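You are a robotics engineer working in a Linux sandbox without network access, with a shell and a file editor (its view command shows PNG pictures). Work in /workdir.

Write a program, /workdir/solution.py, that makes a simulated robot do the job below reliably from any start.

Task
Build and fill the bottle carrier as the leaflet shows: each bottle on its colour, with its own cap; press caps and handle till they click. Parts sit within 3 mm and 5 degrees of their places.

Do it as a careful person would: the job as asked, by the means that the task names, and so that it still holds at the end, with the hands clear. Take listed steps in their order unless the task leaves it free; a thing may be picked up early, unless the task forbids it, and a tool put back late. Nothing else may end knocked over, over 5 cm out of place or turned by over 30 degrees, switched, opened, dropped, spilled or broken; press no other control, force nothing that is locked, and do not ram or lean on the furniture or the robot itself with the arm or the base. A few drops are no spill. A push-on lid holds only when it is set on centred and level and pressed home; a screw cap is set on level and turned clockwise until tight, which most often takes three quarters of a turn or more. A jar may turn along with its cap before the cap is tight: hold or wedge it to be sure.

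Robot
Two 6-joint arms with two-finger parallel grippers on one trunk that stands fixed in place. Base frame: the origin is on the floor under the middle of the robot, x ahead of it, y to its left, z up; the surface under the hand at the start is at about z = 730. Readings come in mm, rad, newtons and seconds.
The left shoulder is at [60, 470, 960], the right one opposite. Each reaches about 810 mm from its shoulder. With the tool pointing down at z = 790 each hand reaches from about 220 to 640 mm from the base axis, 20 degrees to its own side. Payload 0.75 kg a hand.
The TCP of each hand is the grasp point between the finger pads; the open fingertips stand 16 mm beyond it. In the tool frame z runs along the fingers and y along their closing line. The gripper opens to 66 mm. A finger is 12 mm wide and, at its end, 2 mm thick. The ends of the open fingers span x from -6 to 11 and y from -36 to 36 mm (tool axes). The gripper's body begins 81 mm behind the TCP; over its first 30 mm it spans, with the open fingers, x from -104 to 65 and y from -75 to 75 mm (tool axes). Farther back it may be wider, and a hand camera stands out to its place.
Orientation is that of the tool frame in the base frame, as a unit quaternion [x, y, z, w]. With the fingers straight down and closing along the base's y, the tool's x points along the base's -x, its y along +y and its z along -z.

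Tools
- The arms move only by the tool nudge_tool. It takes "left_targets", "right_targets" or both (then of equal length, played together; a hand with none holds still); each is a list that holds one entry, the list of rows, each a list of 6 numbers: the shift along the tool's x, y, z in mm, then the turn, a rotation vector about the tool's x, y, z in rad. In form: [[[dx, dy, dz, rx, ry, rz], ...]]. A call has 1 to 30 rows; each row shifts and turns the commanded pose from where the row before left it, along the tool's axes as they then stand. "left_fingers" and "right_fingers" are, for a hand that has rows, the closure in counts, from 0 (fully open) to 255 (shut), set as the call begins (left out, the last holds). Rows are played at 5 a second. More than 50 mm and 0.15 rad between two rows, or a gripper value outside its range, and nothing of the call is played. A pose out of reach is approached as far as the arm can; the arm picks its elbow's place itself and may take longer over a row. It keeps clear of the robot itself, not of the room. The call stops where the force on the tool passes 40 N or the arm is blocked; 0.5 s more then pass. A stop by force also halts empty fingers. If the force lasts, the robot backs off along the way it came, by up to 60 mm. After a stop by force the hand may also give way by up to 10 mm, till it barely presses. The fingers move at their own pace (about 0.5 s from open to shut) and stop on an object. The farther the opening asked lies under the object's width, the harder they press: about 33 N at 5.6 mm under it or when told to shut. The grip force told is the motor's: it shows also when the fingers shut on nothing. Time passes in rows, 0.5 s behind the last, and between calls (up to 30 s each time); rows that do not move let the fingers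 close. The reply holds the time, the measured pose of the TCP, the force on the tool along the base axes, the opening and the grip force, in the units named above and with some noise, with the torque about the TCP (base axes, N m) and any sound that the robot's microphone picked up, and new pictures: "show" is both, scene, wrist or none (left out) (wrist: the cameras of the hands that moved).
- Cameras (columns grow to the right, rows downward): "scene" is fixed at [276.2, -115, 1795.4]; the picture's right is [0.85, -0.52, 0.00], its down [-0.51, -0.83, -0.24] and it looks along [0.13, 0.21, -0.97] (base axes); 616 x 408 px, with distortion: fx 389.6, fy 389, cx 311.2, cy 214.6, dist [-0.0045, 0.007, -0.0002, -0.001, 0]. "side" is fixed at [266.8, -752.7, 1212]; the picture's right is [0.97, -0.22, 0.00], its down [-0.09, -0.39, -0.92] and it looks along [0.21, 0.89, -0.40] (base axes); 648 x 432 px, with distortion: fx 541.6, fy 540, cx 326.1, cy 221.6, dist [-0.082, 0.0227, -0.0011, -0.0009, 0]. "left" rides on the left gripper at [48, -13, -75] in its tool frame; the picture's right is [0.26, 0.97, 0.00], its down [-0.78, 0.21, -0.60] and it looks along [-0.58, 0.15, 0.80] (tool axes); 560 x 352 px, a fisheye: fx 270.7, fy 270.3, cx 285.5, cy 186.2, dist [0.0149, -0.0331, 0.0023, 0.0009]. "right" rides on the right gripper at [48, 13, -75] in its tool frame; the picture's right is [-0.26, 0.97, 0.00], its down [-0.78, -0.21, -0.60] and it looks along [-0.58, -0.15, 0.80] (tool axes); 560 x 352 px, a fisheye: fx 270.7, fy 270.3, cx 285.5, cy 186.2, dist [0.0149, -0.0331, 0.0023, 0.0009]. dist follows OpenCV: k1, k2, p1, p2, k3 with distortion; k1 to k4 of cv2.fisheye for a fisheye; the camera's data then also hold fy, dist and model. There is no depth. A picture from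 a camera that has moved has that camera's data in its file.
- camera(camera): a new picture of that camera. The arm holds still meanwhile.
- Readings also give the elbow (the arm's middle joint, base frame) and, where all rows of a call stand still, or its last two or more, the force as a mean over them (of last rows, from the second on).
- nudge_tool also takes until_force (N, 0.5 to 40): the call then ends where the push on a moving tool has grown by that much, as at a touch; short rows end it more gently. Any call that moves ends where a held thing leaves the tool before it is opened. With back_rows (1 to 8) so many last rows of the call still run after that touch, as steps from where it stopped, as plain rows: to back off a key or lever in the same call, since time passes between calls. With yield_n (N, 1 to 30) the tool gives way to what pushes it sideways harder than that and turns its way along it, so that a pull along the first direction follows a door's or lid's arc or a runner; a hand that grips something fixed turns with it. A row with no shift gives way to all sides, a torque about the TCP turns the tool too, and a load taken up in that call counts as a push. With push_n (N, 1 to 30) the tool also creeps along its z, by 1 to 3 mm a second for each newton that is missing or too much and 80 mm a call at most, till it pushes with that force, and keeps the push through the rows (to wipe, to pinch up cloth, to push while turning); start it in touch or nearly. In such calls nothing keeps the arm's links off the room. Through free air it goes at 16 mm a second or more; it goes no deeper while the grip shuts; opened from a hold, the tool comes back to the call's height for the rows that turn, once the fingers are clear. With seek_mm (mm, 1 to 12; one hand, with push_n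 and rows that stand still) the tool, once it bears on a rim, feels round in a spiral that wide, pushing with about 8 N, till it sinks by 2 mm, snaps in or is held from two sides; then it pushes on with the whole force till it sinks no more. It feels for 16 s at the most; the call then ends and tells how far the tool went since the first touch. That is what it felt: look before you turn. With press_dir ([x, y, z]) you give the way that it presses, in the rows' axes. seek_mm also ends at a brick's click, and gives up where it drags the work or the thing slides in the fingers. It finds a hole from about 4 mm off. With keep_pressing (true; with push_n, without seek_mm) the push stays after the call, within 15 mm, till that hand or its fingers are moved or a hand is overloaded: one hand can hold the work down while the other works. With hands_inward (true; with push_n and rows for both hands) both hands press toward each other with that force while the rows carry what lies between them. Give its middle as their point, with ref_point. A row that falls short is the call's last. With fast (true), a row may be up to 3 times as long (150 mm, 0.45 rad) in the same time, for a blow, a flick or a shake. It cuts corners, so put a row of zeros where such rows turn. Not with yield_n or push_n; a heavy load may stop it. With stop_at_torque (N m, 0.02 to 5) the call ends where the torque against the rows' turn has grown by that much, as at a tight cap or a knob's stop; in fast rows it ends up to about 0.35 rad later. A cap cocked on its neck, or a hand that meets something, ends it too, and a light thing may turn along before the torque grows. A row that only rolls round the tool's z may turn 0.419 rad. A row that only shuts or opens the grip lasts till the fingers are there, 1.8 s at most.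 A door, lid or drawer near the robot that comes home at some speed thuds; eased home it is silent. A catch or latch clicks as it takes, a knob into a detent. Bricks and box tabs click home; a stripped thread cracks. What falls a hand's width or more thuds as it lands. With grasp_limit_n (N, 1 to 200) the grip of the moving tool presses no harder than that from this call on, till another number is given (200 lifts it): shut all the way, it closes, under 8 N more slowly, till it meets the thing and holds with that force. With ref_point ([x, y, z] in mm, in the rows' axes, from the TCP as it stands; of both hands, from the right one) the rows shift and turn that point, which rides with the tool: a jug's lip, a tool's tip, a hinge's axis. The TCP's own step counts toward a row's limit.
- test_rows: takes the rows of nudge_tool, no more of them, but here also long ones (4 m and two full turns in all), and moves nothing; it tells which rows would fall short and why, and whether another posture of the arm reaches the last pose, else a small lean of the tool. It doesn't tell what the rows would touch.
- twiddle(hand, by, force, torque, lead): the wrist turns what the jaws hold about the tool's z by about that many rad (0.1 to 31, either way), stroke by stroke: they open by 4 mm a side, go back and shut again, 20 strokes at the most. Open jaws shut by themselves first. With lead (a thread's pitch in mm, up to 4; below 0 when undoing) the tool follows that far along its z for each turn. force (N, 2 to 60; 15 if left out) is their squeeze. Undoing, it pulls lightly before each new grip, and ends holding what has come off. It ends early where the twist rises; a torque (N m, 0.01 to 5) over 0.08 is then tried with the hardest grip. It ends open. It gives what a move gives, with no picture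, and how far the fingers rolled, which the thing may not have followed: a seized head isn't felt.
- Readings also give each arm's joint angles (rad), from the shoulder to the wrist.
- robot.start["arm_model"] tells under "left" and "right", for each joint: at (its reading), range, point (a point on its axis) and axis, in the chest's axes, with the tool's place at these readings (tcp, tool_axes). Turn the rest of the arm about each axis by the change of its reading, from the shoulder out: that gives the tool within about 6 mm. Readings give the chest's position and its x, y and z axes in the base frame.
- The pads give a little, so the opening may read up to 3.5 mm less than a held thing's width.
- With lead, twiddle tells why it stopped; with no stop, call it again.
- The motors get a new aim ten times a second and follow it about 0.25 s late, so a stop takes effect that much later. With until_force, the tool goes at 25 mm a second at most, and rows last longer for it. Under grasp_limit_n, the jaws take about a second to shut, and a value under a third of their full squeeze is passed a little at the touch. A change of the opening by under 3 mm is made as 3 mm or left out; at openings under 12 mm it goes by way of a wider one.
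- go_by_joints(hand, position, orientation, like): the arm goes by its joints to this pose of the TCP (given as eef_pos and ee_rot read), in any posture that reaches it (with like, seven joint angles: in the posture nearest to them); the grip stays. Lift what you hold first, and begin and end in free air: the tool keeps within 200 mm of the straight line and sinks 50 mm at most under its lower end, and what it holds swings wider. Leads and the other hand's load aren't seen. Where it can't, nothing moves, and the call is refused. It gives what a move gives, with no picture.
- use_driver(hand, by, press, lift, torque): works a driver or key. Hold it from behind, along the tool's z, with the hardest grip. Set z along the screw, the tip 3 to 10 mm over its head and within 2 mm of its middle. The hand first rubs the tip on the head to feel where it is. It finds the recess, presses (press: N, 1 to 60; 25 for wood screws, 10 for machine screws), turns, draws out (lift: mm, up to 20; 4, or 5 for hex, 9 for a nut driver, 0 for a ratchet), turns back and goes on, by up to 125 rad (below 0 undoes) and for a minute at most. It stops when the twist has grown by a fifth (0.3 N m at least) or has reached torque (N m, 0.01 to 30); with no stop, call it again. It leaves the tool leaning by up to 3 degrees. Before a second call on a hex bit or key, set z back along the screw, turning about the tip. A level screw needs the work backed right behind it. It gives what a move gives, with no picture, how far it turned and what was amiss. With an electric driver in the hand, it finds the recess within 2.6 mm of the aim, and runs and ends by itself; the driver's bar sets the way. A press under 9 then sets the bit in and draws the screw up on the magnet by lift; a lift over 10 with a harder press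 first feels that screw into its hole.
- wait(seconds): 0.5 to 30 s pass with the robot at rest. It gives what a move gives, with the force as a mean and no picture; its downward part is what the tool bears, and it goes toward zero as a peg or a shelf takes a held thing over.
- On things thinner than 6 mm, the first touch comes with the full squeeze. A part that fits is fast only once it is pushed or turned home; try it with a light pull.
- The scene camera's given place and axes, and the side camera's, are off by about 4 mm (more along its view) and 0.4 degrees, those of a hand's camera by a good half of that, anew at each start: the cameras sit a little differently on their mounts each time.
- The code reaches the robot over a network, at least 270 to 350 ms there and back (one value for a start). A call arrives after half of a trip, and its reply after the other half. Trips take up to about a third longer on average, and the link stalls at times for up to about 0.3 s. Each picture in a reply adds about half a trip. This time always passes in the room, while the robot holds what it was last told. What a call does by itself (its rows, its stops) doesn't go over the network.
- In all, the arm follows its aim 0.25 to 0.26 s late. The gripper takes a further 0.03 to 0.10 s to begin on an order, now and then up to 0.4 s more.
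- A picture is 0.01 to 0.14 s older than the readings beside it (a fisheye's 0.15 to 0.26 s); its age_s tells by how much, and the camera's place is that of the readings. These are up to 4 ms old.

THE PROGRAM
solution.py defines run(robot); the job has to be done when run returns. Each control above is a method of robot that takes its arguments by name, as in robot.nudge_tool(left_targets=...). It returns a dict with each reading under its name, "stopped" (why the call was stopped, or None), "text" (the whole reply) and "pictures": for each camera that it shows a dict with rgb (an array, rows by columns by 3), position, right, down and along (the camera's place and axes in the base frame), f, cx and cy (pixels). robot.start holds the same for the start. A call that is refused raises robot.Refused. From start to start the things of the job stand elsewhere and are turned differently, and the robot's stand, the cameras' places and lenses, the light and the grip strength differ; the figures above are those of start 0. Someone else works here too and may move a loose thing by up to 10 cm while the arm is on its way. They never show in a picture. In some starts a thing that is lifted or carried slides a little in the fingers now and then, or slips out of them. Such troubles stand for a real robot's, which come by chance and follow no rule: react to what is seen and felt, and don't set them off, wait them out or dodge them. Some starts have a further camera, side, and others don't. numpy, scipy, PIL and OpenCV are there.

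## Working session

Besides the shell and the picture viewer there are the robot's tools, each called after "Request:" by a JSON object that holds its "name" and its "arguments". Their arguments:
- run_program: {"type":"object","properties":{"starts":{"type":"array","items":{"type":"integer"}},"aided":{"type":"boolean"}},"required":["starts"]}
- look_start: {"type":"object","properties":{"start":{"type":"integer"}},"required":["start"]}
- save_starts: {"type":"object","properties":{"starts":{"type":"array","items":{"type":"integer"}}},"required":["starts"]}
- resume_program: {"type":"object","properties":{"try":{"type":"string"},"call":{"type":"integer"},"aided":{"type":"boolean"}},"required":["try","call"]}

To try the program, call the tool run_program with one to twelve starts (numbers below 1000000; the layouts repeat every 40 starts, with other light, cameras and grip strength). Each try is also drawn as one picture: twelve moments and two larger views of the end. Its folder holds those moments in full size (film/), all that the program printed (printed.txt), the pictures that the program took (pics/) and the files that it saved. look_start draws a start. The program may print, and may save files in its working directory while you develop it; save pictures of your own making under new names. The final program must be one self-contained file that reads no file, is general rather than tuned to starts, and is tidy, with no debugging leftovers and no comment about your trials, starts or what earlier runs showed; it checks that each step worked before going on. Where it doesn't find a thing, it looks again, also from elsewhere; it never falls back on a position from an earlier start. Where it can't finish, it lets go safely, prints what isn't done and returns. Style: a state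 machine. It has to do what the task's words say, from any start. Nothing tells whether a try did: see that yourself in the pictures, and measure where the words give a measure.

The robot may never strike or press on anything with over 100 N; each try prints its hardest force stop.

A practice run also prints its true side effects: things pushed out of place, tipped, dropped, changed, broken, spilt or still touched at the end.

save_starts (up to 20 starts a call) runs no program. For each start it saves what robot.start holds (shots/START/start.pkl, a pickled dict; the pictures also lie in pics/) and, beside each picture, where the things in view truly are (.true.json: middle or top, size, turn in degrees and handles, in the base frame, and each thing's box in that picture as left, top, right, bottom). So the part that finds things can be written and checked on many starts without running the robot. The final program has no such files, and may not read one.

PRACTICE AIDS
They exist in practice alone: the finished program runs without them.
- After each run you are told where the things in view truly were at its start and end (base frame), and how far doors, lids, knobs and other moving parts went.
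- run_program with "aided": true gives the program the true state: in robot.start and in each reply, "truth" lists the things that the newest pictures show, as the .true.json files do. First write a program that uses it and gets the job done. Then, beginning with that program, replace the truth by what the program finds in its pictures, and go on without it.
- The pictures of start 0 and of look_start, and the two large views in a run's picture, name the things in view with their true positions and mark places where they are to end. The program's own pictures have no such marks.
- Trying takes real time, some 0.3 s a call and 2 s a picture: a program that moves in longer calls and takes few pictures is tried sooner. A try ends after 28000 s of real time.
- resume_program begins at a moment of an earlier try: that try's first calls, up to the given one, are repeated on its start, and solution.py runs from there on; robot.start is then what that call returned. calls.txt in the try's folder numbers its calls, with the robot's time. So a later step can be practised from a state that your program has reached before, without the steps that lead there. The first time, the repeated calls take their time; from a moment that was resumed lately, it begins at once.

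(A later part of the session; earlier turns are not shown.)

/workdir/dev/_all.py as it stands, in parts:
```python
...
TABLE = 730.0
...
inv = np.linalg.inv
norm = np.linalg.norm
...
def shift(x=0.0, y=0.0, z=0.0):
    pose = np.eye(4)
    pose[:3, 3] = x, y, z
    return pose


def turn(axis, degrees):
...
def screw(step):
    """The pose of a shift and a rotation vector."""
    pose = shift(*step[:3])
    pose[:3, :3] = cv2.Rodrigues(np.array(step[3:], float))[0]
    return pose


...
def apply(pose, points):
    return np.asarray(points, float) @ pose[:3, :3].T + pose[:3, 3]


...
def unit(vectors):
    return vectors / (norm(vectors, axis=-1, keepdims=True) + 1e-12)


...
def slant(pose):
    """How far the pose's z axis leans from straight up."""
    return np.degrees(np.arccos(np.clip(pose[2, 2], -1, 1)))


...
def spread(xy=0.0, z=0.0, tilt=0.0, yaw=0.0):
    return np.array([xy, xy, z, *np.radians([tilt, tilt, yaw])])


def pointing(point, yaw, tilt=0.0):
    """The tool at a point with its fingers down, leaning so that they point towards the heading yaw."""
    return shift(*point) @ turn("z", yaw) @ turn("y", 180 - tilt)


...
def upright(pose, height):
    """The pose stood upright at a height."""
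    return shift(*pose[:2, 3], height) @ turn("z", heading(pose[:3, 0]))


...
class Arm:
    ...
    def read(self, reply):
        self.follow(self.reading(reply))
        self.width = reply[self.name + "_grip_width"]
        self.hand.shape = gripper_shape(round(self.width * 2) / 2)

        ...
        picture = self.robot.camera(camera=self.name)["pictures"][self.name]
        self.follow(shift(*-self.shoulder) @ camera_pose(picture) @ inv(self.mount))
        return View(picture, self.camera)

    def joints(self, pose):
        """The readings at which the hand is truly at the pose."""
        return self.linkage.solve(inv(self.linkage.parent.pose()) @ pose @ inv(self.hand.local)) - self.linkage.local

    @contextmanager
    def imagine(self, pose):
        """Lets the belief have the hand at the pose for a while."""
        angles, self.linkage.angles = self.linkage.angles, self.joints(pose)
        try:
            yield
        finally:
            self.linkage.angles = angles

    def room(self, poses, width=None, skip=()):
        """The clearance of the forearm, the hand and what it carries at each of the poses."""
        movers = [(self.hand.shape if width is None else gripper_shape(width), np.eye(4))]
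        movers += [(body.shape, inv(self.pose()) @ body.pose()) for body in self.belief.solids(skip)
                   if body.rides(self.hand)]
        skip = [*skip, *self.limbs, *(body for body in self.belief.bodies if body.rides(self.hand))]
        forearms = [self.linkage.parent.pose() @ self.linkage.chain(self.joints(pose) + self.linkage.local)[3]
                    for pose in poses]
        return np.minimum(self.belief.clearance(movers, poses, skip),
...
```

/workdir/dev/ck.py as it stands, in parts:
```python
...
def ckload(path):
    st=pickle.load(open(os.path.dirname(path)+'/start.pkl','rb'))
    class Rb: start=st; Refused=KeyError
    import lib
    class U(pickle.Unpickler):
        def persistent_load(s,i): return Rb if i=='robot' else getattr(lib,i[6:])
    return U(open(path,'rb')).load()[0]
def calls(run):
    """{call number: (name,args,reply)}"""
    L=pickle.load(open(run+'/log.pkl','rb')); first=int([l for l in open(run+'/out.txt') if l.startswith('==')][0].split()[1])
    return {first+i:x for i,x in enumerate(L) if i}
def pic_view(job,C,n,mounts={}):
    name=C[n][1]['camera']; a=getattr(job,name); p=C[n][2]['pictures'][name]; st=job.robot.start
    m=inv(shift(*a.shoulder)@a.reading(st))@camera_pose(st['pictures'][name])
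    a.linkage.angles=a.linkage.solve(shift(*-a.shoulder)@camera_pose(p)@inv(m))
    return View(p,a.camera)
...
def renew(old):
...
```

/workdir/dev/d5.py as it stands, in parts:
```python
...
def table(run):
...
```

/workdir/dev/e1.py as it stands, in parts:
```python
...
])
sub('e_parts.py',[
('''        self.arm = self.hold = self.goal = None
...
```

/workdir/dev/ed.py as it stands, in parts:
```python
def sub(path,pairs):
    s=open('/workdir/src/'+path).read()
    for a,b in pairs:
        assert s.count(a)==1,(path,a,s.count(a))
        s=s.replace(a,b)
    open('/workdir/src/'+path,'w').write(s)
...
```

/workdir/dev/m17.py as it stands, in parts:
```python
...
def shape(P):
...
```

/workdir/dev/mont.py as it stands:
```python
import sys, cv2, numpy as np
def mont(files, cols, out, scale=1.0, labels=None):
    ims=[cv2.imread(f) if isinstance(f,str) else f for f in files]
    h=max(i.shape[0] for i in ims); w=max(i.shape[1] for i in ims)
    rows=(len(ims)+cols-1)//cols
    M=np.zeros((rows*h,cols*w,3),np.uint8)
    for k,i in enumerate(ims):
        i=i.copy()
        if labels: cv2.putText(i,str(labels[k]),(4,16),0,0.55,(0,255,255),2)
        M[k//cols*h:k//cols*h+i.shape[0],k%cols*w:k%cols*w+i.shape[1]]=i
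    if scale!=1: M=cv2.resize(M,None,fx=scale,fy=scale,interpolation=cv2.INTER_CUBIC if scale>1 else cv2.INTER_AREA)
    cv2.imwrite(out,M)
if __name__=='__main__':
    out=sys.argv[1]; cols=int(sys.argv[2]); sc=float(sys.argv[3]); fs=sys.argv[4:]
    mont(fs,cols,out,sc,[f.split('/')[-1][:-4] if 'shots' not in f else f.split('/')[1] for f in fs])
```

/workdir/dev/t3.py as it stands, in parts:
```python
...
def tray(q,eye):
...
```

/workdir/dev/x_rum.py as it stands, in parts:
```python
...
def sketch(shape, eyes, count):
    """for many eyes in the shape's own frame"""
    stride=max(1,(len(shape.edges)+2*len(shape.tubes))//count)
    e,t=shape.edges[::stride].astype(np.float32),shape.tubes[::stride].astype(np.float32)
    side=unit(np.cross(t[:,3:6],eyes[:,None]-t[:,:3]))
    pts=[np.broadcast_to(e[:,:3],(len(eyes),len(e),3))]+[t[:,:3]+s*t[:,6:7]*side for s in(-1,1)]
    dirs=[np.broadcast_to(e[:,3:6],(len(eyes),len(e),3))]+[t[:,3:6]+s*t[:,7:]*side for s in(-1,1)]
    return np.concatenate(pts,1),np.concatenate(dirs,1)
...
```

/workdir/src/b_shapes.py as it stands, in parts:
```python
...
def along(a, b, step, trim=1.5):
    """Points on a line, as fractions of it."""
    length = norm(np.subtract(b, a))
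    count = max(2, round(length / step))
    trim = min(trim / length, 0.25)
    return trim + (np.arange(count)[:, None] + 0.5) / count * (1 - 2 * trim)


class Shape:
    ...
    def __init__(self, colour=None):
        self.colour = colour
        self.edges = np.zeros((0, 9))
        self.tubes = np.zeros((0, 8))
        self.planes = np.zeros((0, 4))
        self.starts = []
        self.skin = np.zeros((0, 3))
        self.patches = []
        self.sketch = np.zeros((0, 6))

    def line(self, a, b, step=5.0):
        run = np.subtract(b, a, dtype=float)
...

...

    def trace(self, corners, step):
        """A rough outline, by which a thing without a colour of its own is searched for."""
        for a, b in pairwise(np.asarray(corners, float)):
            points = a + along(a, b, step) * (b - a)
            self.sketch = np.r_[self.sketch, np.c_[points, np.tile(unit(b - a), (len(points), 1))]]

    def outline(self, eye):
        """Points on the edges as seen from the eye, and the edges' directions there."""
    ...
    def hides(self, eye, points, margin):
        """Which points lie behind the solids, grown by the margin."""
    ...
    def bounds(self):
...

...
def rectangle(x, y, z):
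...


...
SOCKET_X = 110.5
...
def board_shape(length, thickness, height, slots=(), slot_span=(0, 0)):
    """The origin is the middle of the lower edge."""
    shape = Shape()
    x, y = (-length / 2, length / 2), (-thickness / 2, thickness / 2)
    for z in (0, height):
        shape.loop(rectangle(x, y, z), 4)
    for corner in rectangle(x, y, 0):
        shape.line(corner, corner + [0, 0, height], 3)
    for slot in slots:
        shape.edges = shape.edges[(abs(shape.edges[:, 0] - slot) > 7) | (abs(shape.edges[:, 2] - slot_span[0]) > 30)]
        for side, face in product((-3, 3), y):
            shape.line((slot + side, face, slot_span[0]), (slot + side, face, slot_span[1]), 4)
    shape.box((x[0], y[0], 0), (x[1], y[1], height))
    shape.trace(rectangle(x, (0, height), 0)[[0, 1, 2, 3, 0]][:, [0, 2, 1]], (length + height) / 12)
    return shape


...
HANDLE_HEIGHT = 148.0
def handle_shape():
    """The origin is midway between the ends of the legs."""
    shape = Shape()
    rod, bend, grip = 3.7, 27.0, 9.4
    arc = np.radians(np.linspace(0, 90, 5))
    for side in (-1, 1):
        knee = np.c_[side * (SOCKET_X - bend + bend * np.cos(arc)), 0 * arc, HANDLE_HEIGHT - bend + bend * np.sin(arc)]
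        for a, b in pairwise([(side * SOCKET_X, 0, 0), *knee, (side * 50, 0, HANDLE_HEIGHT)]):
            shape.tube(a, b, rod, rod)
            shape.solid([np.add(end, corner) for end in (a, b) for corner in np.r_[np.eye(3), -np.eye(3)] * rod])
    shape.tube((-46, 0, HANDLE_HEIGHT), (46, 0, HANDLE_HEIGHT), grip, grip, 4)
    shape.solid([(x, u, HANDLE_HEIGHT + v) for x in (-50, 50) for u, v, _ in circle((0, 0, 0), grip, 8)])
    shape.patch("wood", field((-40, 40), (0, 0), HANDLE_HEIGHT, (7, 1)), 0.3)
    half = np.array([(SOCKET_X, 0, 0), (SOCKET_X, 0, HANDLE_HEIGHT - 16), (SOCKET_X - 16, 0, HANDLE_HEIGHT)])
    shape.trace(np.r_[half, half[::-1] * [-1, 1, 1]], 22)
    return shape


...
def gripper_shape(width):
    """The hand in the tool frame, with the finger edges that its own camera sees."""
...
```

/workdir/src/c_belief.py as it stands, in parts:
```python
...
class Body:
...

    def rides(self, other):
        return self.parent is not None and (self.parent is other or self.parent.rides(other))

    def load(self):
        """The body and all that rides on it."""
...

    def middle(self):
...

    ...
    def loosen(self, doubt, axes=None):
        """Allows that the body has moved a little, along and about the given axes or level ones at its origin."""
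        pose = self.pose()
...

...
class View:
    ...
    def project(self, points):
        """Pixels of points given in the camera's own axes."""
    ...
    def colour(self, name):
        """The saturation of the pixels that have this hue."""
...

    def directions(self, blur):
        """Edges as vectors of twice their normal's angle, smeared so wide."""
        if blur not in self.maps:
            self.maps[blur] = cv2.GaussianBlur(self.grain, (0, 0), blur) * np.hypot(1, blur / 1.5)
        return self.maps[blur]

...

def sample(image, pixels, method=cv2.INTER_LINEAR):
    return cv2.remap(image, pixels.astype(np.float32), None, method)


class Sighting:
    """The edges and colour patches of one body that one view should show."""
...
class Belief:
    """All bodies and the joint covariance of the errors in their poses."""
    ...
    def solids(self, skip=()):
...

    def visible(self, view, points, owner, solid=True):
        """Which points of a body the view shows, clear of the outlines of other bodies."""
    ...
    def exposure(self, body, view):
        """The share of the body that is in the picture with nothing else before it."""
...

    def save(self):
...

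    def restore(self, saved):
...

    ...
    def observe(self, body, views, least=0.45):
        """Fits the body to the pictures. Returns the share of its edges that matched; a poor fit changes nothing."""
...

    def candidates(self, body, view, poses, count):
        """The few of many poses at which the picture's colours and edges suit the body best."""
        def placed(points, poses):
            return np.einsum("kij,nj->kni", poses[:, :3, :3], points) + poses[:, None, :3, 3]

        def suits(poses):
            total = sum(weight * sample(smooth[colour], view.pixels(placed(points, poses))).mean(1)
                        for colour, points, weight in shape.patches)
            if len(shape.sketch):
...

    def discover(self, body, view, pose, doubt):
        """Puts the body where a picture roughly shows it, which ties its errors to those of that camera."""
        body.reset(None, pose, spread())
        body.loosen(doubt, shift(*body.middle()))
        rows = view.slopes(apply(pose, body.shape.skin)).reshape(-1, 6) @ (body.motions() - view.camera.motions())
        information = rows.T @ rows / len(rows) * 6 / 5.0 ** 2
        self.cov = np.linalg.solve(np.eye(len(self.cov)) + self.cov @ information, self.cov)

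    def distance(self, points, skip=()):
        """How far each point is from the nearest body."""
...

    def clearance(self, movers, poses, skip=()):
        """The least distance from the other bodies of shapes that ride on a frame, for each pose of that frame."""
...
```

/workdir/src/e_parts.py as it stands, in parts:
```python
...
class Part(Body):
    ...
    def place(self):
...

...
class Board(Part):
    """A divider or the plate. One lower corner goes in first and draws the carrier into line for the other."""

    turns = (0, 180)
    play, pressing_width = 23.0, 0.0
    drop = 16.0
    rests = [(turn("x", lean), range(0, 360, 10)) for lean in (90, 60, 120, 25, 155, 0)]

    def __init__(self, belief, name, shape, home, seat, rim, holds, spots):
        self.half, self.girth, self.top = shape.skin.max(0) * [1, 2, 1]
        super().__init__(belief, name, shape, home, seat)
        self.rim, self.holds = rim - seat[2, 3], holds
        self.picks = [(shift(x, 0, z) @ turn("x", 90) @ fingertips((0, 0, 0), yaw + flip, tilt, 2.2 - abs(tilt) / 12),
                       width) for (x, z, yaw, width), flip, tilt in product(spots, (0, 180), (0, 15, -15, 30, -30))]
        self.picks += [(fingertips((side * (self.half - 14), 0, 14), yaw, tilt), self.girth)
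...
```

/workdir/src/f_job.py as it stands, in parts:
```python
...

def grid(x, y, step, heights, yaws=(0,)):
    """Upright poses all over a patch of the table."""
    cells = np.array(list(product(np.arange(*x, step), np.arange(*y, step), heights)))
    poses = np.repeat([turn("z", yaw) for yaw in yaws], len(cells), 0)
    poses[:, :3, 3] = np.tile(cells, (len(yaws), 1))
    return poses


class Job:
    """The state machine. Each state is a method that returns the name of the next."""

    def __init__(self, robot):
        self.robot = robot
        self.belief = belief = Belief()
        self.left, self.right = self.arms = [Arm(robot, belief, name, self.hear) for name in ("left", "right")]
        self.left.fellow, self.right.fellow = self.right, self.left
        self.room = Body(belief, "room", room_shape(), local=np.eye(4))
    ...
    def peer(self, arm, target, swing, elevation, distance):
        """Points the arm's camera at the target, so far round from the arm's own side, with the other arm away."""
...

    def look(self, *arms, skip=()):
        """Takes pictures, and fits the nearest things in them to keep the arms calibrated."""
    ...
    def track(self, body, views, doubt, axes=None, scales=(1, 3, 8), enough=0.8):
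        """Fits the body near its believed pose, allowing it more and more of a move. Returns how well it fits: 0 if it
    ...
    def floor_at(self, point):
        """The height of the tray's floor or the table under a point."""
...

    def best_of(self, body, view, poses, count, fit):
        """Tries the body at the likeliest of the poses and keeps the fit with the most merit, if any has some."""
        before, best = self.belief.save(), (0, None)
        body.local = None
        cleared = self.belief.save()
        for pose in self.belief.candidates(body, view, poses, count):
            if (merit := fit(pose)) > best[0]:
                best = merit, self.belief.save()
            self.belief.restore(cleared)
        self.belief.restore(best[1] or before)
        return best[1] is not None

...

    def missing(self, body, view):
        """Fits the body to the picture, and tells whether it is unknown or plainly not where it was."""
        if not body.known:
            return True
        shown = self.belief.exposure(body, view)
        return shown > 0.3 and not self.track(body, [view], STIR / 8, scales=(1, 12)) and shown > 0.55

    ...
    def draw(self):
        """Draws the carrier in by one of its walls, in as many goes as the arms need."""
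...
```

View /tmp/m.png

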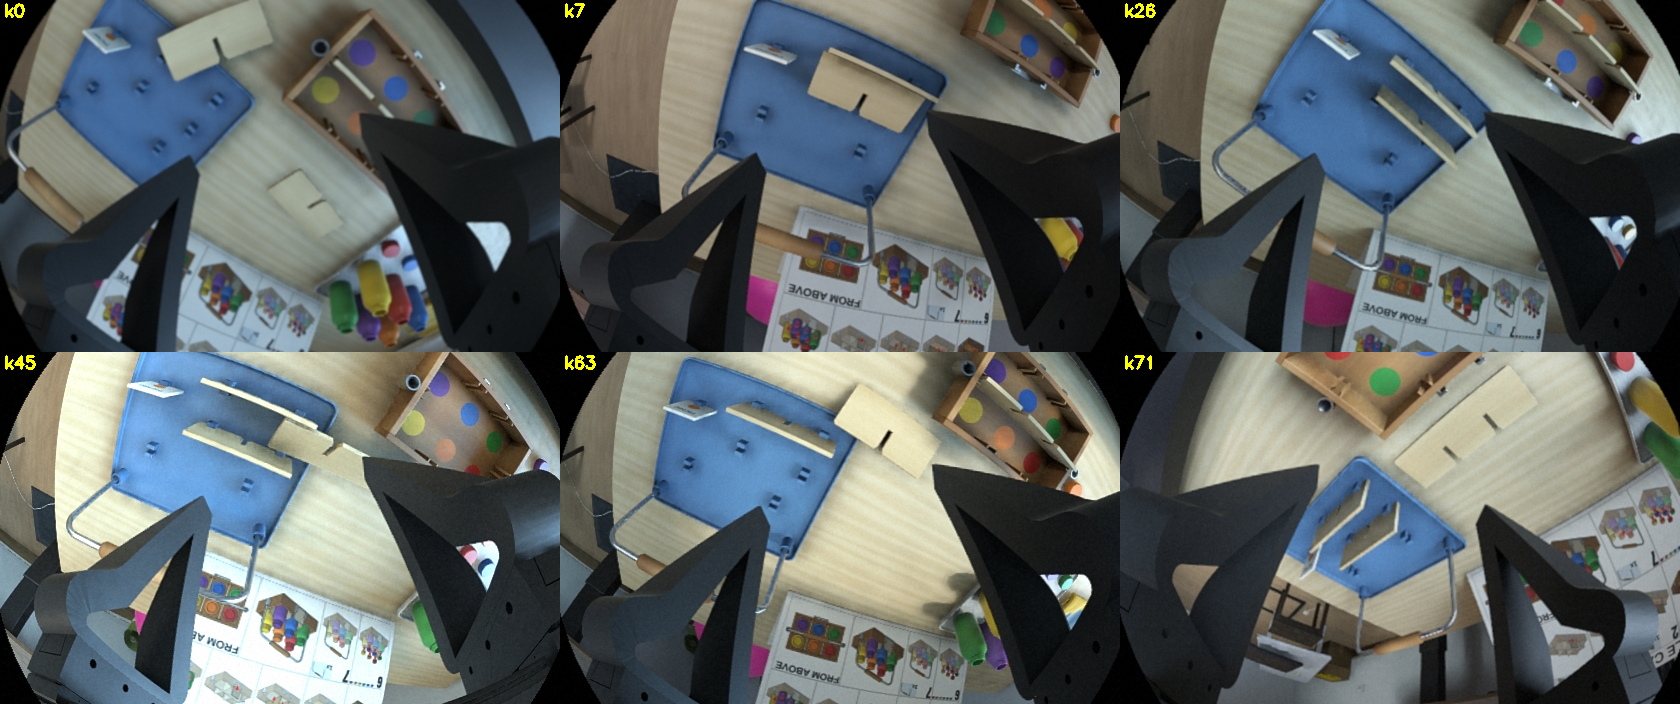

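```bash
cd /workdir/dev; cp -r ../src ../src_029; cat ed.py; cat > ../src/e_search.py <<'E'


# ---------------------------------------------------------------------------------------------------- searching

def placed(points, poses):
    return points @ poses[:, :3, :3].swapaxes(1, 2) + poses[:, None, :3, 3]


def grid(x, y, step, heights, yaws=(0,)):
    """Upright poses all over a patch of the table."""
    cells = np.array(list(product(np.arange(*x, step), np.arange(*y, step), heights)))
    poses = np.repeat([turn("z", yaw) for yaw in yaws], len(cells), 0)
    poses[:, :3, 3] = np.tile(cells, (len(yaws), 1))
    return poses


class Search:
    """Finds the few of very many poses at which a body suits a picture."""

    def __init__(self, view, body):
        self.view, self.body, self.shape, self.belief = view, body, body.shape, body.belief
        self.middle, self.radius = body.shape.bounds()
        self.eye = view.camera.pose()[:3, 3]
        self.colours = {name: cv2.GaussianBlur(view.colour(name), (0, 0), 2) for name, _, _ in body.shape.patches}

    def in_sight(self, points):
        """Which points the picture shows, and not before or behind another thing of the body's colour."""
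        shown = self.belief.visible(self.view, points, self.body, solid=False)
        for twin in self.belief.solids((self.body,)):
            if self.shape.colour and twin.shape.colour == self.shape.colour:
                back = inv(twin.pose())
                shown &= ~twin.shape.hides(apply(back, self.eye), apply(back, 2 * points - self.eye), 10)
        return shown

    def tint(self, poses):
        """How well the colours suit each pose."""
        return sum(weight * sample(self.colours[name], self.view.pixels(placed(points, poses))).mean(1)
                   for name, points, weight in self.shape.patches)

    def peaks(self, poses, merits, count, apart, least):
        """The best poses that are so far apart."""
        corners = self.shape.skin[:: len(self.shape.skin) // 4]
        marks = placed(np.r_[corners * [0, 0, 1] if isinstance(self.body, Round) else corners, [(0, 0, 30)]], poses)
        merits, best = merits.copy(), []
        while len(best) < count and merits.max(initial=0) > least:
            best.append(merits.argmax())
            merits[norm(marks - marks[best[-1]], axis=2).max(1) < apart] = 0
        return poses[best]

    def by_colour(self, poses):
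        blocks = [block[self.in_sight(placed(self.middle[None], block)[:, 0])]
                  for block in np.array_split(poses, len(poses) // 8000 + 1)]
        poses = np.concatenate(blocks)
        if not len(poses):
            return []
        merits = np.concatenate([self.tint(block) for block in blocks if len(block)])
        likely = merits > merits.max() / 3
        return self.peaks(poses[likely], merits[likely], 3, 30, 0.1)


class Rummage(Search):
    """The search for a part that may lie in any way. It goes by the edges that no other body explains."""

    def __init__(self, view, part):
        super().__init__(view, part)
        self.unexplained = np.ones(view.grain.shape[:2], np.float32)
        for other in self.belief.solids((part,)):
            sighting = Sighting(view, other)
            for pixel, (x, y) in zip(sighting.pixels(sighting.points), 3 * sighting.normals):
                cv2.line(self.unexplained, *np.round([pixel + (y, -x), pixel - (y, -x)]).astype(int), 0, 4)
        self.edges = {blur: smear(view.grain * self.unexplained[..., None], blur) for blur in (3.5, 2.0)}

    def scatter(self, place, reach):
        """Blocks of poses within reach of a place, on the table or on other things."""
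        step = min(self.radius / 5, 10)
        cells = grid(*(place[:2, None] + [-reach, reach]), step, TABLE + np.array([3, 28, 52, 68, 108]))
        above = self.belief.distance(cells[:, :3, 3] + [0, 0, 8], self.body.load())
        cells = cells[(above > -4) & (above < 16 + self.radius / 5) & (abs(cells[:, 0, 3] - 450) < 280)]
        cells = cells[self.in_sight(cells[:, :3, 3] + [0, 0, 15])]
        for rest, yaws in self.body.rests:
            points = apply(rest, self.shape.skin)
            foot = *(points.min(0) + points.max(0))[:2] / 2, points[:, 2].min()
            for yaw in yaws:
                poses = cells @ turn("z", yaw) @ inv(shift(*foot)) @ rest
                yield poses[self.broadside(poses)]

    def broadside(self, poses):
        """A flat part that is seen edge-on suits any straight line."""
        sights = unit(placed(self.middle[None], poses)[:, 0] - self.eye)
        return isinstance(self.body, Round) | (abs((sights * poses[:, :3, 1]).sum(1)) > 0.3)

    def merits(self, poses, blur, count):
        """How well the colours and so many points of the outline suit each pose."""
        relative = (inv(self.view.camera.pose()) @ poses).astype(np.float32)
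        points, directions = self.shape.sketch(inv(relative)[:, :3, 3], count)
        pixels = self.view.project(placed(points, relative))
        x, y = np.moveaxis(unit(self.view.project(placed(points + directions, relative)) - pixels), -1, 0)
        agreement = (sample(self.edges[blur], pixels) * np.dstack([y * y - x * x, -2 * x * y])).sum(2)
        return np.clip(agreement, -0.1, 0.35).mean(1) + 0.3 * self.tint(poses)

    def plausible(self, poses):
        """Which poses are in plain view, bear on something and do not reach far into it."""
        skin = self.shape.skin[:: len(self.shape.skin) // 24]
        gaps = self.belief.distance(placed(skin, poses).reshape(-1, 3), self.body.load()).reshape(len(poses), -1).min(1)
        shown = self.in_sight(placed(0.7 * skin + 0.3 * self.middle, poses).reshape(-1, 3)).reshape(len(poses), -1)
        return (gaps > -14) & (gaps < 20) & (shown.mean(1) > 0.5) & self.broadside(poses)

    def by_outline(self, place, reach):
        poses, merits = np.zeros((0, 4, 4)), np.zeros(0)
        for block in filter(len, self.scatter(place, reach)):
            poses, merits = np.r_[poses, block], np.r_[merits, self.merits(block, 3.5, 28)]
            best = np.argsort(-merits)[:10000]
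            poses, merits = poses[best], merits[best]
        poses = self.peaks(poses, merits, 200, self.radius / 4, 0.05)
        if not len(poses):
            return []
        for blur, size in ((3.5, 1), (3.5, 0.6), (2.0, 0.4), (2.0, 0.25), (2.0, 0.15)):
            steps = size * spread(6, 6, 8, 8) * self.belief.random.standard_normal((60, 6))
            nudges = [shift(*self.middle) @ screw(step) @ shift(*-self.middle) for step in (np.zeros(6), *steps)]
            merits = np.array([self.merits(poses @ nudge, blur, 60) for nudge in nudges])
            poses = poses @ np.array(nudges)[merits.argmax(0)]
        return self.peaks(poses, merits.max(0) * self.plausible(poses), 8, self.radius / 5, 0.1)

    def evidence(self):
        """How many points of the part's outline, at its believed pose, no other body explains."""
        sighting = Sighting(self.view, self.body)
        free = sample(self.unexplained, sighting.pixels(sighting.points)[None])
        return free.sum() * (free.mean() > 0.5 and self.plausible(self.body.pose()[None])[0])
E
python - <<'E'
from ed import *
import re
sub('b_shapes.py',[('''        self.sketch = np.zeros((0, 6))
''',''),('''    def trace(self, corners, step):
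        """A rough outline, by which a thing without a colour of its own is searched for."""
        for a, b in pairwise(np.asarray(corners, float)):
            points = a + along(a, b, step) * (b - a)
            self.sketch = np.r_[self.sketch, np.c_[points, np.tile(unit(b - a), (len(points), 1))]]

''','''    def sketch(self, eyes, count):
        """About so many points on the edges, hidden or not, and their directions, for each of many eyes."""
        stride = max(1, (len(self.edges) + 2 * len(self.tubes)) // count)
        edges, tubes = self.edges[::stride, :6].astype(np.float32), self.tubes[::stride].astype(np.float32)
        sideways = unit(np.cross(tubes[:, 3:6], eyes[:, None] - tubes[:, :3]))
        flanks = np.concatenate([tubes[:, 6:7] * sideways, tubes[:, 7:] * sideways], 2)
        rows = [np.broadcast_to(edges, (len(eyes), *edges.shape)), tubes[:, :6] + flanks, tubes[:, :6] - flanks]
        return np.split(np.concatenate(rows, 1), 2, 2)

'''),('''    shape.trace(rectangle(x, (0, height), 0)[[0, 1, 2, 3, 0]][:, [0, 2, 1]], (length + height) / 12)
''',''),('''    half = np.array([(SOCKET_X, 0, 0), (SOCKET_X, 0, HANDLE_HEIGHT - 16), (SOCKET_X - 16, 0, HANDLE_HEIGHT)])
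    shape.trace(np.r_[half, half[::-1] * [-1, 1, 1]], 22)
''','')])
s=open('../src/c_belief.py').read()
a=s.index('    def candidates('); b=s.index('    def discover(')
s=s[:a]+s[b:]
s=s.replace('''        """Edges as vectors of twice their normal's angle, smeared so wide."""
        if blur not in self.maps:
            self.maps[blur] = cv2.GaussianBlur(self.grain, (0, 0), blur) * np.hypot(1, blur / 1.5)
''','''        """Edges as vectors of twice their normal's angle, smeared so wide."""
        if blur not in self.maps:
            self.maps[blur] = smear(self.grain, blur)
''').replace('''def sample(image''','''def smear(grain, blur):
    return cv2.GaussianBlur(grain, (0, 0), blur) * np.hypot(1, blur / 1.5)


def sample(image''')
open('../src/c_belief.py','w').write(s)
s=open('../src/f_job.py').read()
a=s.index('def grid('); b=s.index('class Job:')
s=s[:a]+s[b:]
a=s.index('    def best_of('); b=s.index('    def missing(')
s=s[:a]+'''    def best_of(self, body, poses, fit):
        """Tries the body at each of the poses and keeps the fit with the most merit, if any has some."""
        before, best = self.belief.save(), (0, None)
        for pose in poses:
            if (merit := fit(pose)) > best[0]:
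                best = merit, self.belief.save()
            self.belief.restore(before)
        self.belief.restore(best[1] or before)
        return best[1] is not None

    def overlap(self, part):
        """How deep the part would reach into other things than trays."""
        return -self.belief.clearance([(part.shape, np.eye(4))], [part.pose()],
                                      (*part.load(), self.kit, self.tray, self.room))[0]

    def search(self, body, view, poses, least=0.75):
        """Looks all over a picture for a body that stands upright."""
        def fit(pose):
            round_part = isinstance(body, Round)
            if round_part and self.tray.known:
                pose = upright(pose, self.floor_at(pose[:3, 3]))
            self.belief.discover(body, view, pose, spread(60, 0.3, 0.05, 0 if round_part else 20))
            quality = self.belief.observe(body, [view], least) or 0
            shown = self.belief.exposure(body, view) > (0.55 if body is not self.carrier else 0.4)
            return quality if quality > least and shown and not (round_part and self.overlap(body) > 4) else 0

        with body.ignored():
            poses = Search(view, body).by_colour(poses)
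        return self.best_of(body, poses, fit)

    def rummage(self, part, view, place, reach):
        """Looks for a part that may lie in any way within reach of a place."""
        def fit(pose):
            self.belief.discover(part, view, pose, spread(8, 8, 5, 5))
            self.belief.observe(part, [view])
            part.loosen(part.shake, shift(*part.middle()))
            quality = self.belief.observe(part, [view]) or 0
            return (quality - 0.7) * search.evidence() ** 0.5 if quality > 0.72 else 0

        with part.ignored():
            search = Rummage(view, part)
            poses = search.by_outline(np.asarray(place), reach)
        found = self.best_of(part, poses, fit)
        part.fallen |= found
        return found

    def examine(self, part):
        """Whether a part that was found from afar also shows from near by: first afresh, then from another side."""
        target, hits, misses = part.middle(), 0, 0
        arms = sorted(self.arms, key=lambda arm: -arm.side * target[1])
        for arm, (swing, elevation) in product(arms, ((0, 70), (60, 52), (-60, 52))):
            if max(hits, misses) < 2 and self.peer(arm, target, swing, elevation, 160 + part.shape.bounds()[1]):
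                view, = self.look(arm, skip=[part])
                if (self.track(part, [view], part.shake) or 0) > 0.7 if hits else self.rummage(part, view, target, 40):
                    hits += 1
                else:
                    misses += 1
        if hits < 2:
            part.local = None
        return part.known

'''+s[b:]
open('../src/f_job.py','w').write(s)
sub('c_belief.py',[('''    def rides(self, other):''','''    @contextmanager
    def ignored(self):
        """Takes the body out of the belief for a while."""
        local, self.local = self.local, None
        try:
            yield
        finally:
            self.local = local

    def rides(self, other):''')])
sub('e_parts.py',[('''    rests = [(turn("x", lean), range(0, 360, 10)) for lean in (90, 60, 120, 25, 155, 0)]''','''    rests = [(turn("y", pitch) @ turn("x", lean), range(0, 360, 10))
             for pitch, lean in ((0, 90), (0, 60), (0, 120), (0, 28), (0, 152), (0, 0), (30, 90), (-30, 90))]''')])
E
cat > x_rum2.py <<'E'
from ck import *
import time
S=pickle.load(open(os.environ.get('SET','set.pkl'),'rb')); CC={}
LOG=[]
_bo=Job.best_of
def bo(self,body,poses,fit):
    def f(pose):
        Q.clear(); m=fit(pose); sg=Sighting(V,body); fr=sample(R.unexplained,sg.pixels(sg.points)[None]).mean() if len(sg.points) else 0
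        LOG.append((m,Q[-1] or 0,len(sg.points),fr,R.plausible(body.pose()[None])[0],norm(body.middle()-c),slant(body.pose()))); return m
    return _bo(self,body,poses,f)
Job.best_of=bo
Q=[]; _o=Belief.observe
def ob(self,*a,**k): q=_o(self,*a,**k); Q.append(q); return q
Belief.observe=ob
_ri=Rummage.__init__
def ri(self,*a):
    global R; R=self; _ri(self,*a)
Rummage.__init__=ri
for k in eval(sys.argv[1]):
    run,n0,n,name,c,tilt,d=S[k]
    if run not in CC: CC={run:calls(run)}
    j=renew(ckload(f'{run}/ck/{n0:04d}_locate.pkl')); p=j.part; V=v=pic_view(j,CC[run],n); a=getattr(j,v.camera.name)
    a.hand.shape=gripper_shape(66.); a.fellow.linkage.angles=a.fellow.joints(pointing((300,330*a.fellow.side,1000),-30*a.fellow.side))
    j.belief.observe(j.carrier,[v],.7); t=time.time(); LOG.clear()
    ok=j.rummage(p,v,c+np.random.default_rng(k).uniform(-1,1,3)*(60 if d>260 else 10),240 if d>260 else 40)
    LOG.sort(key=lambda r:(-r[0],-r[1]))
    print(k,run[-2:],n,name,tilt,d,f'{time.time()-t:.0f}s','NONE' if not ok else 'GOOD' if norm(p.middle()-c)<25 else 'FALSE',' | '.join(f'm{m:.1f} q{q:.2f} n{n} f{f:.1f} p{int(pl)} d{e:.0f} s{s:.0f}' for m,q,n,f,pl,e,s in LOG[:3]))
    cv2.imwrite(f'/tmp/k{k:02d}.png',draw(v,[p],1.))
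E
export OMP_NUM_THREADS=1; (timeout 560 python -u x_rum2.py "range(0,80,2)" > /tmp/a.txt 2>&1 &) ; timeout 560 python -u x_rum2.py "range(1,80,2)" > /tmp/b.txt 2>&1; sleep 5; cat /tmp/a.txt /tmp/b.txt | sort -n
```

```text
def sub(path,pairs):
    s=open('/workdir/src/'+path).read()
    for a,b in pairs:
        assert s.count(a)==1,(path,a,s.count(a))
        s=s.replace(a,b)
    open('/workdir/src/'+path,'w').write(s)
def method(path,name,text,cls=None):
    """replace a method (up to the next def/class at the same or lower depth)"""
    import re
    s=open('/workdir/src/'+path).read(); o=s.index('class '+cls) if cls else 0
    a=s.index('    def '+name+'(',o); m=re.compile(r'\n(    def |    @|    # -|\nclass |\ndef )').search(s,a+5)
    b=m.start()+1 if m else len(s)
    tail='' if not m or not text else '\n' if not m[1].startswith('\n') else '\n'
    s=s[:a]+(text.strip('\n')+'\n' if text else '')+tail+s[b:]
    open('/workdir/src/'+path,'w').write(s)
0 23 142 short divider 91 336 5s GOOD m3.4 q1.00 n133 f1.0 p1 d2 s90 | m3.4 q1.00 n133 f1.0 p1 d2 s92 | m3.4 q1.00 n133 f1.0 p1 d3 s92
1 23 145 short divider 91 460 5s FALSE m3.6 q0.98 n166 f1.0 p1 d279 s91 | m3.6 q0.98 n166 f1.0 p1 d278 s91 | m3.2 q0.99 n119 f1.0 p1 d280 s98
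2 23 169 short divider 91 442 4s FALSE m1.9 q0.85 n148 f1.0 p1 d90 s75 | m1.0 q0.78 n141 f1.0 p1 d91 s105 | m0.0 q0.51 n135 f1.0 p1 d259 s150
3 23 171 short divider 91 464 3s GOOD m2.9 q0.98 n120 f0.9 p1 d7 s91 | m0.4 q0.75 n76 f0.9 p1 d48 s100 | m0.0 q0.52 n134 f0.9 p1 d220 s95
4 23 197 short divider 91 447 5s GOOD m1.5 q0.83 n140 f1.0 p1 d4 s91 | m1.4 q0.82 n137 f1.0 p1 d5 s91 | m1.3 q0.83 n110 f1.0 p1 d7 s91
5 23 204 short divider 91 444 5s GOOD m2.4 q0.93 n106 f1.0 p1 d8 s89 | m2.0 q0.87 n146 f1.0 p1 d4 s91 | m2.0 q0.86 n166 f1.0 p1 d5 s91
6 23 211 short divider 91 446 5s GOOD m2.2 q0.91 n118 f1.0 p1 d6 s90 | m2.2 q0.90 n131 f1.0 p1 d6 s91 | m2.1 q0.88 n150 f1.0 p1 d4 s91
7 24 114 short divider 74 321 5s GOOD m2.8 q0.98 n105 f1.0 p1 d7 s71 | m1.8 q0.87 n109 f1.0 p1 d7 s109 | m1.7 q0.85 n128 f1.0 p1 d10 s112
8 24 118 short divider 74 311 5s GOOD m2.5 q0.96 n104 f0.9 p1 d9 s73 | m1.3 q0.84 n88 f1.0 p1 d205 s30 | m1.2 q0.83 n76 f1.0 p1 d173 s114
9 25 270 purple bottle 90 223 2s GOOD m0.7 q0.77 n89 f1.0 p1 d5 s86 | m0.7 q0.77 n88 f1.0 p1 d5 s86 | m0.6 q0.76 n89 f1.0 p1 d29 s89
10 25 272 purple bottle 90 337 4s GOOD m0.9 q0.79 n100 f1.0 p1 d14 s84 | m0.7 q0.77 n101 f1.0 p1 d14 s84 | m0.5 q0.75 n104 f1.0 p1 d13 s83
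11 25 274 purple bottle 90 221 2s GOOD m0.8 q0.79 n82 f1.0 p1 d5 s86 | m0.0 q0.70 n90 f1.0 p1 d14 s82 | m0.0 q0.67 n110 f1.0 p1 d15 s91
12 25 277 purple bottle 90 401 3s NONE m0.0 q0.58 n38 f1.0 p1 d98 s38 | m0.0 q0.47 n32 f1.0 p1 d75 s28 | m0.0 q0.20 n117 f0.9 p1 d248 s80
13 25 279 purple bottle 90 220 2s GOOD m0.5 q0.75 n91 f1.0 p1 d6 s99 | m0.0 q0.70 n97 f1.0 p1 d17 s96 | m0.0 q0.67 n98 f1.0 p1 d17 s96
14 25 284 purple bottle 90 367 4s GOOD m1.4 q0.84 n95 f1.0 p1 d14 s83 | m1.3 q0.84 n97 f1.0 p1 d14 s82 | m0.3 q0.73 n99 f1.0 p1 d21 s82
15 25 286 purple bottle 90 214 2s GOOD m1.5 q0.86 n97 f1.0 p1 d5 s88 | m0.3 q0.73 n97 f1.0 p1 d27 s91 | m0.3 q0.72 n116 f1.0 p1 d16 s88
16 25 290 purple bottle 90 213 2s GOOD m1.8 q0.88 n99 f1.0 p1 d5 s88 | m1.8 q0.88 n99 f1.0 p1 d5 s88 | m0.0 q0.71 n99 f1.0 p1 d12 s80
17 25 294 purple bottle 90 390 4s GOOD m2.8 q0.97 n122 f0.9 p1 d7 s90 | m2.8 q0.97 n122 f0.9 p1 d9 s90 | m0.0 q0.72 n127 f0.9 p1 d13 s72
18 25 298 purple bottle 90 213 2s GOOD m1.4 q0.84 n99 f1.0 p1 d5 s88 | m1.2 q0.82 n98 f1.0 p1 d5 s88 | m0.0 q0.70 n115 f1.0 p1 d15 s87
19 25 300 purple bottle 90 211 2s GOOD m1.6 q0.85 n116 f0.9 p1 d6 s88 | m0.8 q0.78 n102 f0.9 p1 d8 s97 | m0.0 q0.62 n127 f1.0 p1 d13 s66
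20 25 396 yellow bottle 90 218 2s GOOD m1.7 q0.87 n106 f1.0 p1 d3 s88 | m1.7 q0.87 n105 f1.0 p1 d3 s88 | m0.7 q0.76 n102 f1.0 p1 d6 s96
21 25 400 yellow bottle 90 369 3s GOOD m1.2 q0.82 n101 f1.0 p1 d5 s94 | m0.0 q0.78 n68 f1.0 p0 d17 s114 | m0.0 q0.67 n106 f0.9 p1 d2 s109
22 25 404 yellow bottle 90 219 2s GOOD m1.8 q0.88 n104 f1.0 p1 d3 s88 | m1.6 q0.86 n106 f1.0 p1 d3 s88 | m0.7 q0.77 n100 f1.0 p1 d5 s95
23 25 408 yellow bottle 90 351 3s GOOD m1.1 q0.82 n89 f1.0 p1 d19 s103 | m0.5 q0.76 n90 f1.0 p1 d17 s105 | m0.0 q0.64 n113 f1.0 p1 d48 s30
24 25 410 yellow bottle 90 219 2s GOOD m2.1 q0.91 n105 f1.0 p1 d2 s88 | m2.1 q0.90 n105 f1.0 p1 d3 s88 | m1.3 q0.83 n98 f1.0 p1 d5 s95
25 25 412 yellow bottle 90 216 2s GOOD m0.8 q0.78 n97 f1.0 p1 d6 s93 | m0.8 q0.78 n99 f1.0 p1 d3 s89 | m0.0 q0.57 n126 f1.0 p1 d29 s67
26 26 122 short divider 0 329 5s FALSE m1.1 q0.79 n150 f1.0 p1 d216 s145 | m0.4 q0.73 n143 f0.9 p1 d207 s110 | m0.0 q0.88 n97 f1.0 p0 d225 s32
27 26 124 short divider 0 332 5s FALSE m1.9 q0.84 n172 f1.0 p1 d278 s144 | m1.7 q0.84 n146 f1.0 p1 d274 s91 | m0.6 q0.75 n144 f1.0 p1 d271 s94
28 26 135 short divider 0 414 5s GOOD m3.0 q0.96 n136 f1.0 p1 d18 s1 | m0.7 q0.77 n102 f1.0 p1 d290 s110 | m0.5 q0.76 n87 f1.0 p1 d292 s68
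29 26 146 short divider 0 284 4s NONE m0.0 q0.51 n80 f0.9 p1 d230 s118 | m0.0 q0.44 n113 f0.7 p1 d148 s143
30 26 157 short divider 0 330 5s FALSE m1.9 q0.86 n144 f1.0 p1 d283 s142 | m1.0 q0.85 n56 f0.8 p1 d17 s72 | m0.6 q0.75 n113 f1.0 p1 d275 s94
31 26 164 short divider 0 436 4s FALSE m2.6 q0.90 n160 f1.0 p1 d224 s151 | m0.0 q0.69 n142 f1.0 p1 d233 s26 | m0.0 q0.62 n167 f1.0 p1 d230 s147
32 26 169 short divider 0 437 6s FALSE m0.7 q0.76 n148 f0.9 p1 d44 s41 | m0.4 q0.74 n156 f0.9 p1 d52 s147 | m0.0 q0.63 n163 f0.8 p0 d21 s129
33 26 174 short divider 0 263 5s FALSE m1.8 q0.87 n123 f0.9 p1 d209 s32 | m1.2 q0.80 n158 f0.9 p1 d150 s66 | m1.0 q0.79 n126 f0.9 p1 d210 s148
34 26 199 short divider 0 291 3s NONE m0.0 q0.70 n117 f0.9 p0 d17 s167 | m0.0 q0.56 n134 f0.9 p0 d11 s163 | m0.0 q0.55 n128 f1.0 p1 d49 s16
35 26 201 short divider 0 343 4s FALSE m2.4 q0.89 n163 f1.0 p1 d221 s31 | m1.5 q0.82 n164 f1.0 p1 d220 s149 | m0.0 q0.71 n91 f1.0 p0 d186 s59
36 26 205 short divider 0 402 5s FALSE m3.6 q0.98 n170 f0.9 p1 d48 s0 | m3.4 q0.96 n170 f0.9 p1 d48 s1 | m3.4 q0.96 n170 f0.9 p1 d49 s1
37 26 209 short divider 0 327 5s NONE m0.0 q0.71 n144 f1.0 p0 d319 s163 | m0.0 q0.67 n123 f1.0 p1 d35 s172 | m0.0 q0.56 n152 f1.0 p0 d36 s151
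38 26 212 short divider 0 370 5s FALSE m2.5 q0.92 n136 f0.9 p1 d44 s4 | m2.0 q0.86 n170 f0.9 p1 d49 s1 | m2.0 q0.87 n152 f0.9 p1 d48 s1
39 26 229 short divider 0 309 4s NONE m0.0 q0.59 n59 f0.8 p0 d160 s105 | m0.0 q0.49 n109 f0.7 p1 d161 s97 | m0.0 q0.40 n107 f0.8 p1 d209 s24
40 26 231 short divider 0 314 5s FALSE m3.5 q0.99 n148 f1.0 p1 d49 s1 | m3.5 q0.99 n148 f1.0 p1 d49 s1 | m3.4 q0.99 n148 f1.0 p1 d49 s1
41 26 237 short divider 0 388 5s FALSE m2.2 q0.88 n144 f1.0 p1 d216 s146 | m1.3 q0.81 n139 f1.0 p1 d233 s20 | m1.0 q0.79 n127 f1.0 p1 d232 s155
42 26 239 short divider 0 401 5s FALSE m2.2 q0.87 n170 f0.9 p1 d50 s1 | m2.1 q0.87 n157 f0.9 p1 d47 s2 | m2.0 q0.86 n170 f0.9 p1 d51 s1
43 26 248 short divider 0 434 5s FALSE m3.0 q0.93 n170 f1.0 p1 d51 s1 | m3.0 q0.93 n170 f1.0 p1 d51 s1 | m2.1 q0.86 n170 f1.0 p1 d46 s12
44 26 255 short divider 0 478 5s FALSE m2.7 q1.00 n81 f1.0 p1 d47 s25 | m2.6 q0.96 n101 f1.0 p1 d46 s23 | m1.2 q0.81 n120 f1.0 p1 d33 s69
45 27 96 long divider 46 328 6s NONE m0.0 q0.67 n172 f0.4 p0 d211 s176 | m0.0 q0.64 n107 f0.7 p1 d229 s153 | m0.0 q0.63 n150 f0.4 p1 d157 s80
46 28 278 orange bottle 90 316 4s NONE m0.0 q0.64 n90 f1.0 p1 d46 s85 | m0.0 q0.61 n87 f1.0 p0 d19 s85 | m0.0 q0.52 n100 f0.8 p1 d111 s24
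47 28 280 orange bottle 90 313 4s NONE m0.0 q0.61 n98 f0.9 p1 d10 s115 | m0.0 q0.56 n117 f0.9 p1 d7 s101 | m0.0 q0.49 n101 f1.0 p0 d12 s23
48 28 282 orange bottle 90 214 2s NONE m0.0 q0.88 n107 f0.9 p0 d8 s91 | m0.0 q0.64 n81 f0.9 p0 d23 s100 | m0.0 q0.62 n82 f0.9 p0 d10 s63
49 28 290 orange bottle 90 360 3s NONE m0.0 q0.64 n74 f0.9 p1 d49 s87 | m0.0 q0.60 n107 f0.8 p0 d22 s54 | m0.0 q0.57 n115 f0.8 p1 d26 s54
50 28 292 orange bottle 90 211 2s NONE m0.0 q0.86 n108 f0.9 p0 d9 s92 | m0.0 q0.62 n79 f1.0 p0 d24 s100 | m0.0 q0.47 n76 f0.9 p0 d12 s68
51 28 297 orange bottle 90 335 4s NONE m0.0 q0.93 n109 f0.9 p0 d7 s88 | m0.0 q0.92 n104 f0.9 p0 d7 s86 | m0.0 q0.91 n108 f0.9 p0 d7 s87
52 28 299 orange bottle 90 371 4s NONE m0.0 q0.55 n108 f0.8 p0 d82 s69 | m0.0 q0.54 n68 f0.8 p0 d92 s44 | m0.0 q0.51 n61 f0.6 p1 d37 s121
53 28 303 orange bottle 90 394 4s GOOD m0.7 q0.79 n71 f0.9 p1 d16 s118 | m0.4 q0.75 n69 f0.9 p1 d9 s118 | m0.0 q0.78 n71 f0.9 p0 d22 s117
54 28 307 orange bottle 90 213 2s NONE m0.0 q0.81 n104 f0.9 p0 d6 s94 | m0.0 q0.80 n107 f0.9 p0 d8 s92 | m0.0 q0.53 n80 f0.9 p0 d24 s105
55 28 309 orange bottle 90 211 2s GOOD m1.1 q0.82 n99 f0.9 p1 d7 s92 | m0.9 q0.80 n99 f0.9 p1 d6 s94 | m0.0 q0.64 n115 f0.8 p0 d6 s89
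56 28 409 red bottle 90 384 4s GOOD m2.9 q0.96 n127 f1.0 p1 d10 s89 | m2.8 q0.95 n126 f1.0 p1 d9 s88 | m2.6 q0.93 n129 f1.0 p1 d10 s89
57 28 415 red bottle 90 211 2s GOOD m2.5 q0.93 n116 f1.0 p1 d9 s91 | m2.4 q0.92 n116 f1.0 p1 d9 s91 | m2.3 q0.91 n116 f1.0 p1 d8 s91
58 28 419 red bottle 90 356 4s GOOD m1.3 q0.82 n117 f1.0 p1 d7 s96 | m1.3 q0.82 n114 f1.0 p1 d8 s96 | m0.6 q0.75 n117 f1.0 p1 d7 s96
59 28 423 red bottle 90 370 4s GOOD m1.4 q0.88 n68 f1.0 p1 d8 s120 | m1.4 q0.88 n63 f1.0 p1 d12 s117 | m0.0 q0.76 n109 f1.0 p0 d12 s65
60 28 425 red bottle 90 209 2s GOOD m2.1 q0.89 n118 f1.0 p1 d9 s91 | m2.0 q0.89 n117 f1.0 p1 d9 s91 | m1.9 q0.88 n116 f1.0 p1 d8 s89
61 28 427 red bottle 90 209 2s GOOD m1.6 q0.84 n127 f1.0 p1 d7 s88 | m1.5 q0.83 n125 f1.0 p1 d8 s88 | m1.0 q0.79 n127 f1.0 p1 d7 s88
62 28 566 orange cap 0 338 5s GOOD m2.1 q0.98 n55 f1.0 p1 d13 s12 | m2.1 q1.00 n48 f1.0 p1 d12 s9 | m2.0 q1.00 n44 f1.0 p1 d9 s9
63 29 119 short divider 109 336 4s GOOD m3.5 q0.99 n155 f1.0 p1 d8 s111 | m3.4 q0.98 n156 f1.0 p1 d7 s111 | m1.3 q0.81 n159 f1.0 p1 d9 s73
64 29 122 short divider 109 401 5s GOOD m1.8 q0.89 n108 f0.9 p1 d14 s109 | m0.0 q0.67 n91 f1.0 p1 d226 s86 | m0.0 q0.67 n164 f0.9 p1 d219 s96
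65 29 124 short divider 109 420 5s NONE m0.0 q0.64 n168 f0.9 p1 d226 s110 | m0.0 q0.62 n156 f0.9 p1 d224 s107 | m0.0 q0.61 n157 f1.0 p1 d255 s107
66 29 127 short divider 109 344 5s GOOD m1.0 q0.78 n163 f1.0 p1 d8 s110 | m0.7 q0.75 n166 f1.0 p1 d10 s110 | m0.0 q0.69 n167 f1.0 p1 d8 s71
67 29 131 short divider 109 309 4s GOOD m2.8 q0.94 n141 f1.0 p1 d10 s109 | m2.7 q0.93 n141 f1.0 p1 d8 s109 | m2.7 q0.93 n141 f1.0 p1 d7 s109
68 29 140 short divider 109 340 4s GOOD m1.7 q0.85 n150 f1.0 p1 d7 s110 | m1.7 q0.85 n144 f1.0 p1 d11 s89 | m1.7 q0.84 n150 f1.0 p1 d7 s110
69 29 153 short divider 109 340 5s GOOD m2.0 q0.86 n155 f1.0 p1 d7 s110 | m1.7 q0.84 n153 f1.0 p1 d8 s110 | m1.0 q0.79 n150 f0.9 p1 d7 s92
70 29 164 short divider 109 340 4s GOOD m1.8 q0.85 n150 f0.9 p1 d7 s110 | m1.7 q0.85 n143 f0.9 p1 d7 s100 | m1.6 q0.84 n139 f1.0 p1 d6 s90
71 30 94 long divider 90 333 6s GOOD m4.1 q0.99 n200 f1.0 p1 d5 s91 | m2.0 q0.84 n200 f1.0 p1 d5 s91 | m1.6 q0.81 n200 f1.0 p1 d5 s91
72 30 122 long divider 90 400 6s GOOD m2.8 q0.91 n180 f1.0 p1 d6 s90 | m2.7 q0.88 n220 f1.0 p1 d5 s91 | m0.5 q0.75 n108 f1.0 p1 d175 s95
73 30 124 long divider 90 410 6s GOOD m2.2 q0.87 n175 f1.0 p1 d6 s90 | m0.5 q0.74 n163 f1.0 p1 d7 s90 | m0.0 q0.71 n220 f1.0 p1 d9 s93
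74 30 126 long divider 90 425 5s FALSE m2.4 q0.86 n217 f1.0 p1 d245 s33 | m0.0 q0.62 n210 f1.0 p0 d294 s94 | m0.0 q0.62 n186 f1.0 p1 d252 s22
75 30 134 long divider 90 372 6s GOOD m1.2 q0.79 n192 f1.0 p1 d5 s90 | m1.1 q0.78 n217 f0.9 p1 d228 s104 | m0.7 q0.75 n193 f1.0 p1 d5 s92
76 30 136 long divider 90 324 5s FALSE m1.5 q0.82 n146 f1.0 p1 d258 s45 | m1.4 q0.82 n125 f1.0 p1 d250 s46 | m0.0 q0.77 n219 f0.9 p0 d205 s103
77 30 138 long divider 90 419 5s NONE m0.0 q0.69 n183 f1.0 p1 d253 s38 | m0.0 q0.65 n169 f1.0 p1 d279 s39 | m0.0 q0.63 n203 f1.0 p1 d276 s148
78 30 146 long divider 90 446 2s GOOD m0.6 q0.75 n124 f1.0 p1 d20 s96 | m0.0 q0.70 n117 f1.0 p1 d172 s88 | m0.0 q0.58 n149 f1.0 p1 d138 s83
79 30 179 long divider 90 479 5s NONE m0.0 q0.61 n206 f0.8 p1 d179 s92 | m0.0 q0.60 n122 f1.0 p1 d179 s112 | m0.0 q0.59 n214 f0.9 p1 d192 s106
```

```bash
cd /workdir/dev; python mont.py /tmp/m.png 4 .85 /tmp/k{26,27,31,33,35,74,76,45,48,50,51,54}.png
```

```text
(no output)
```

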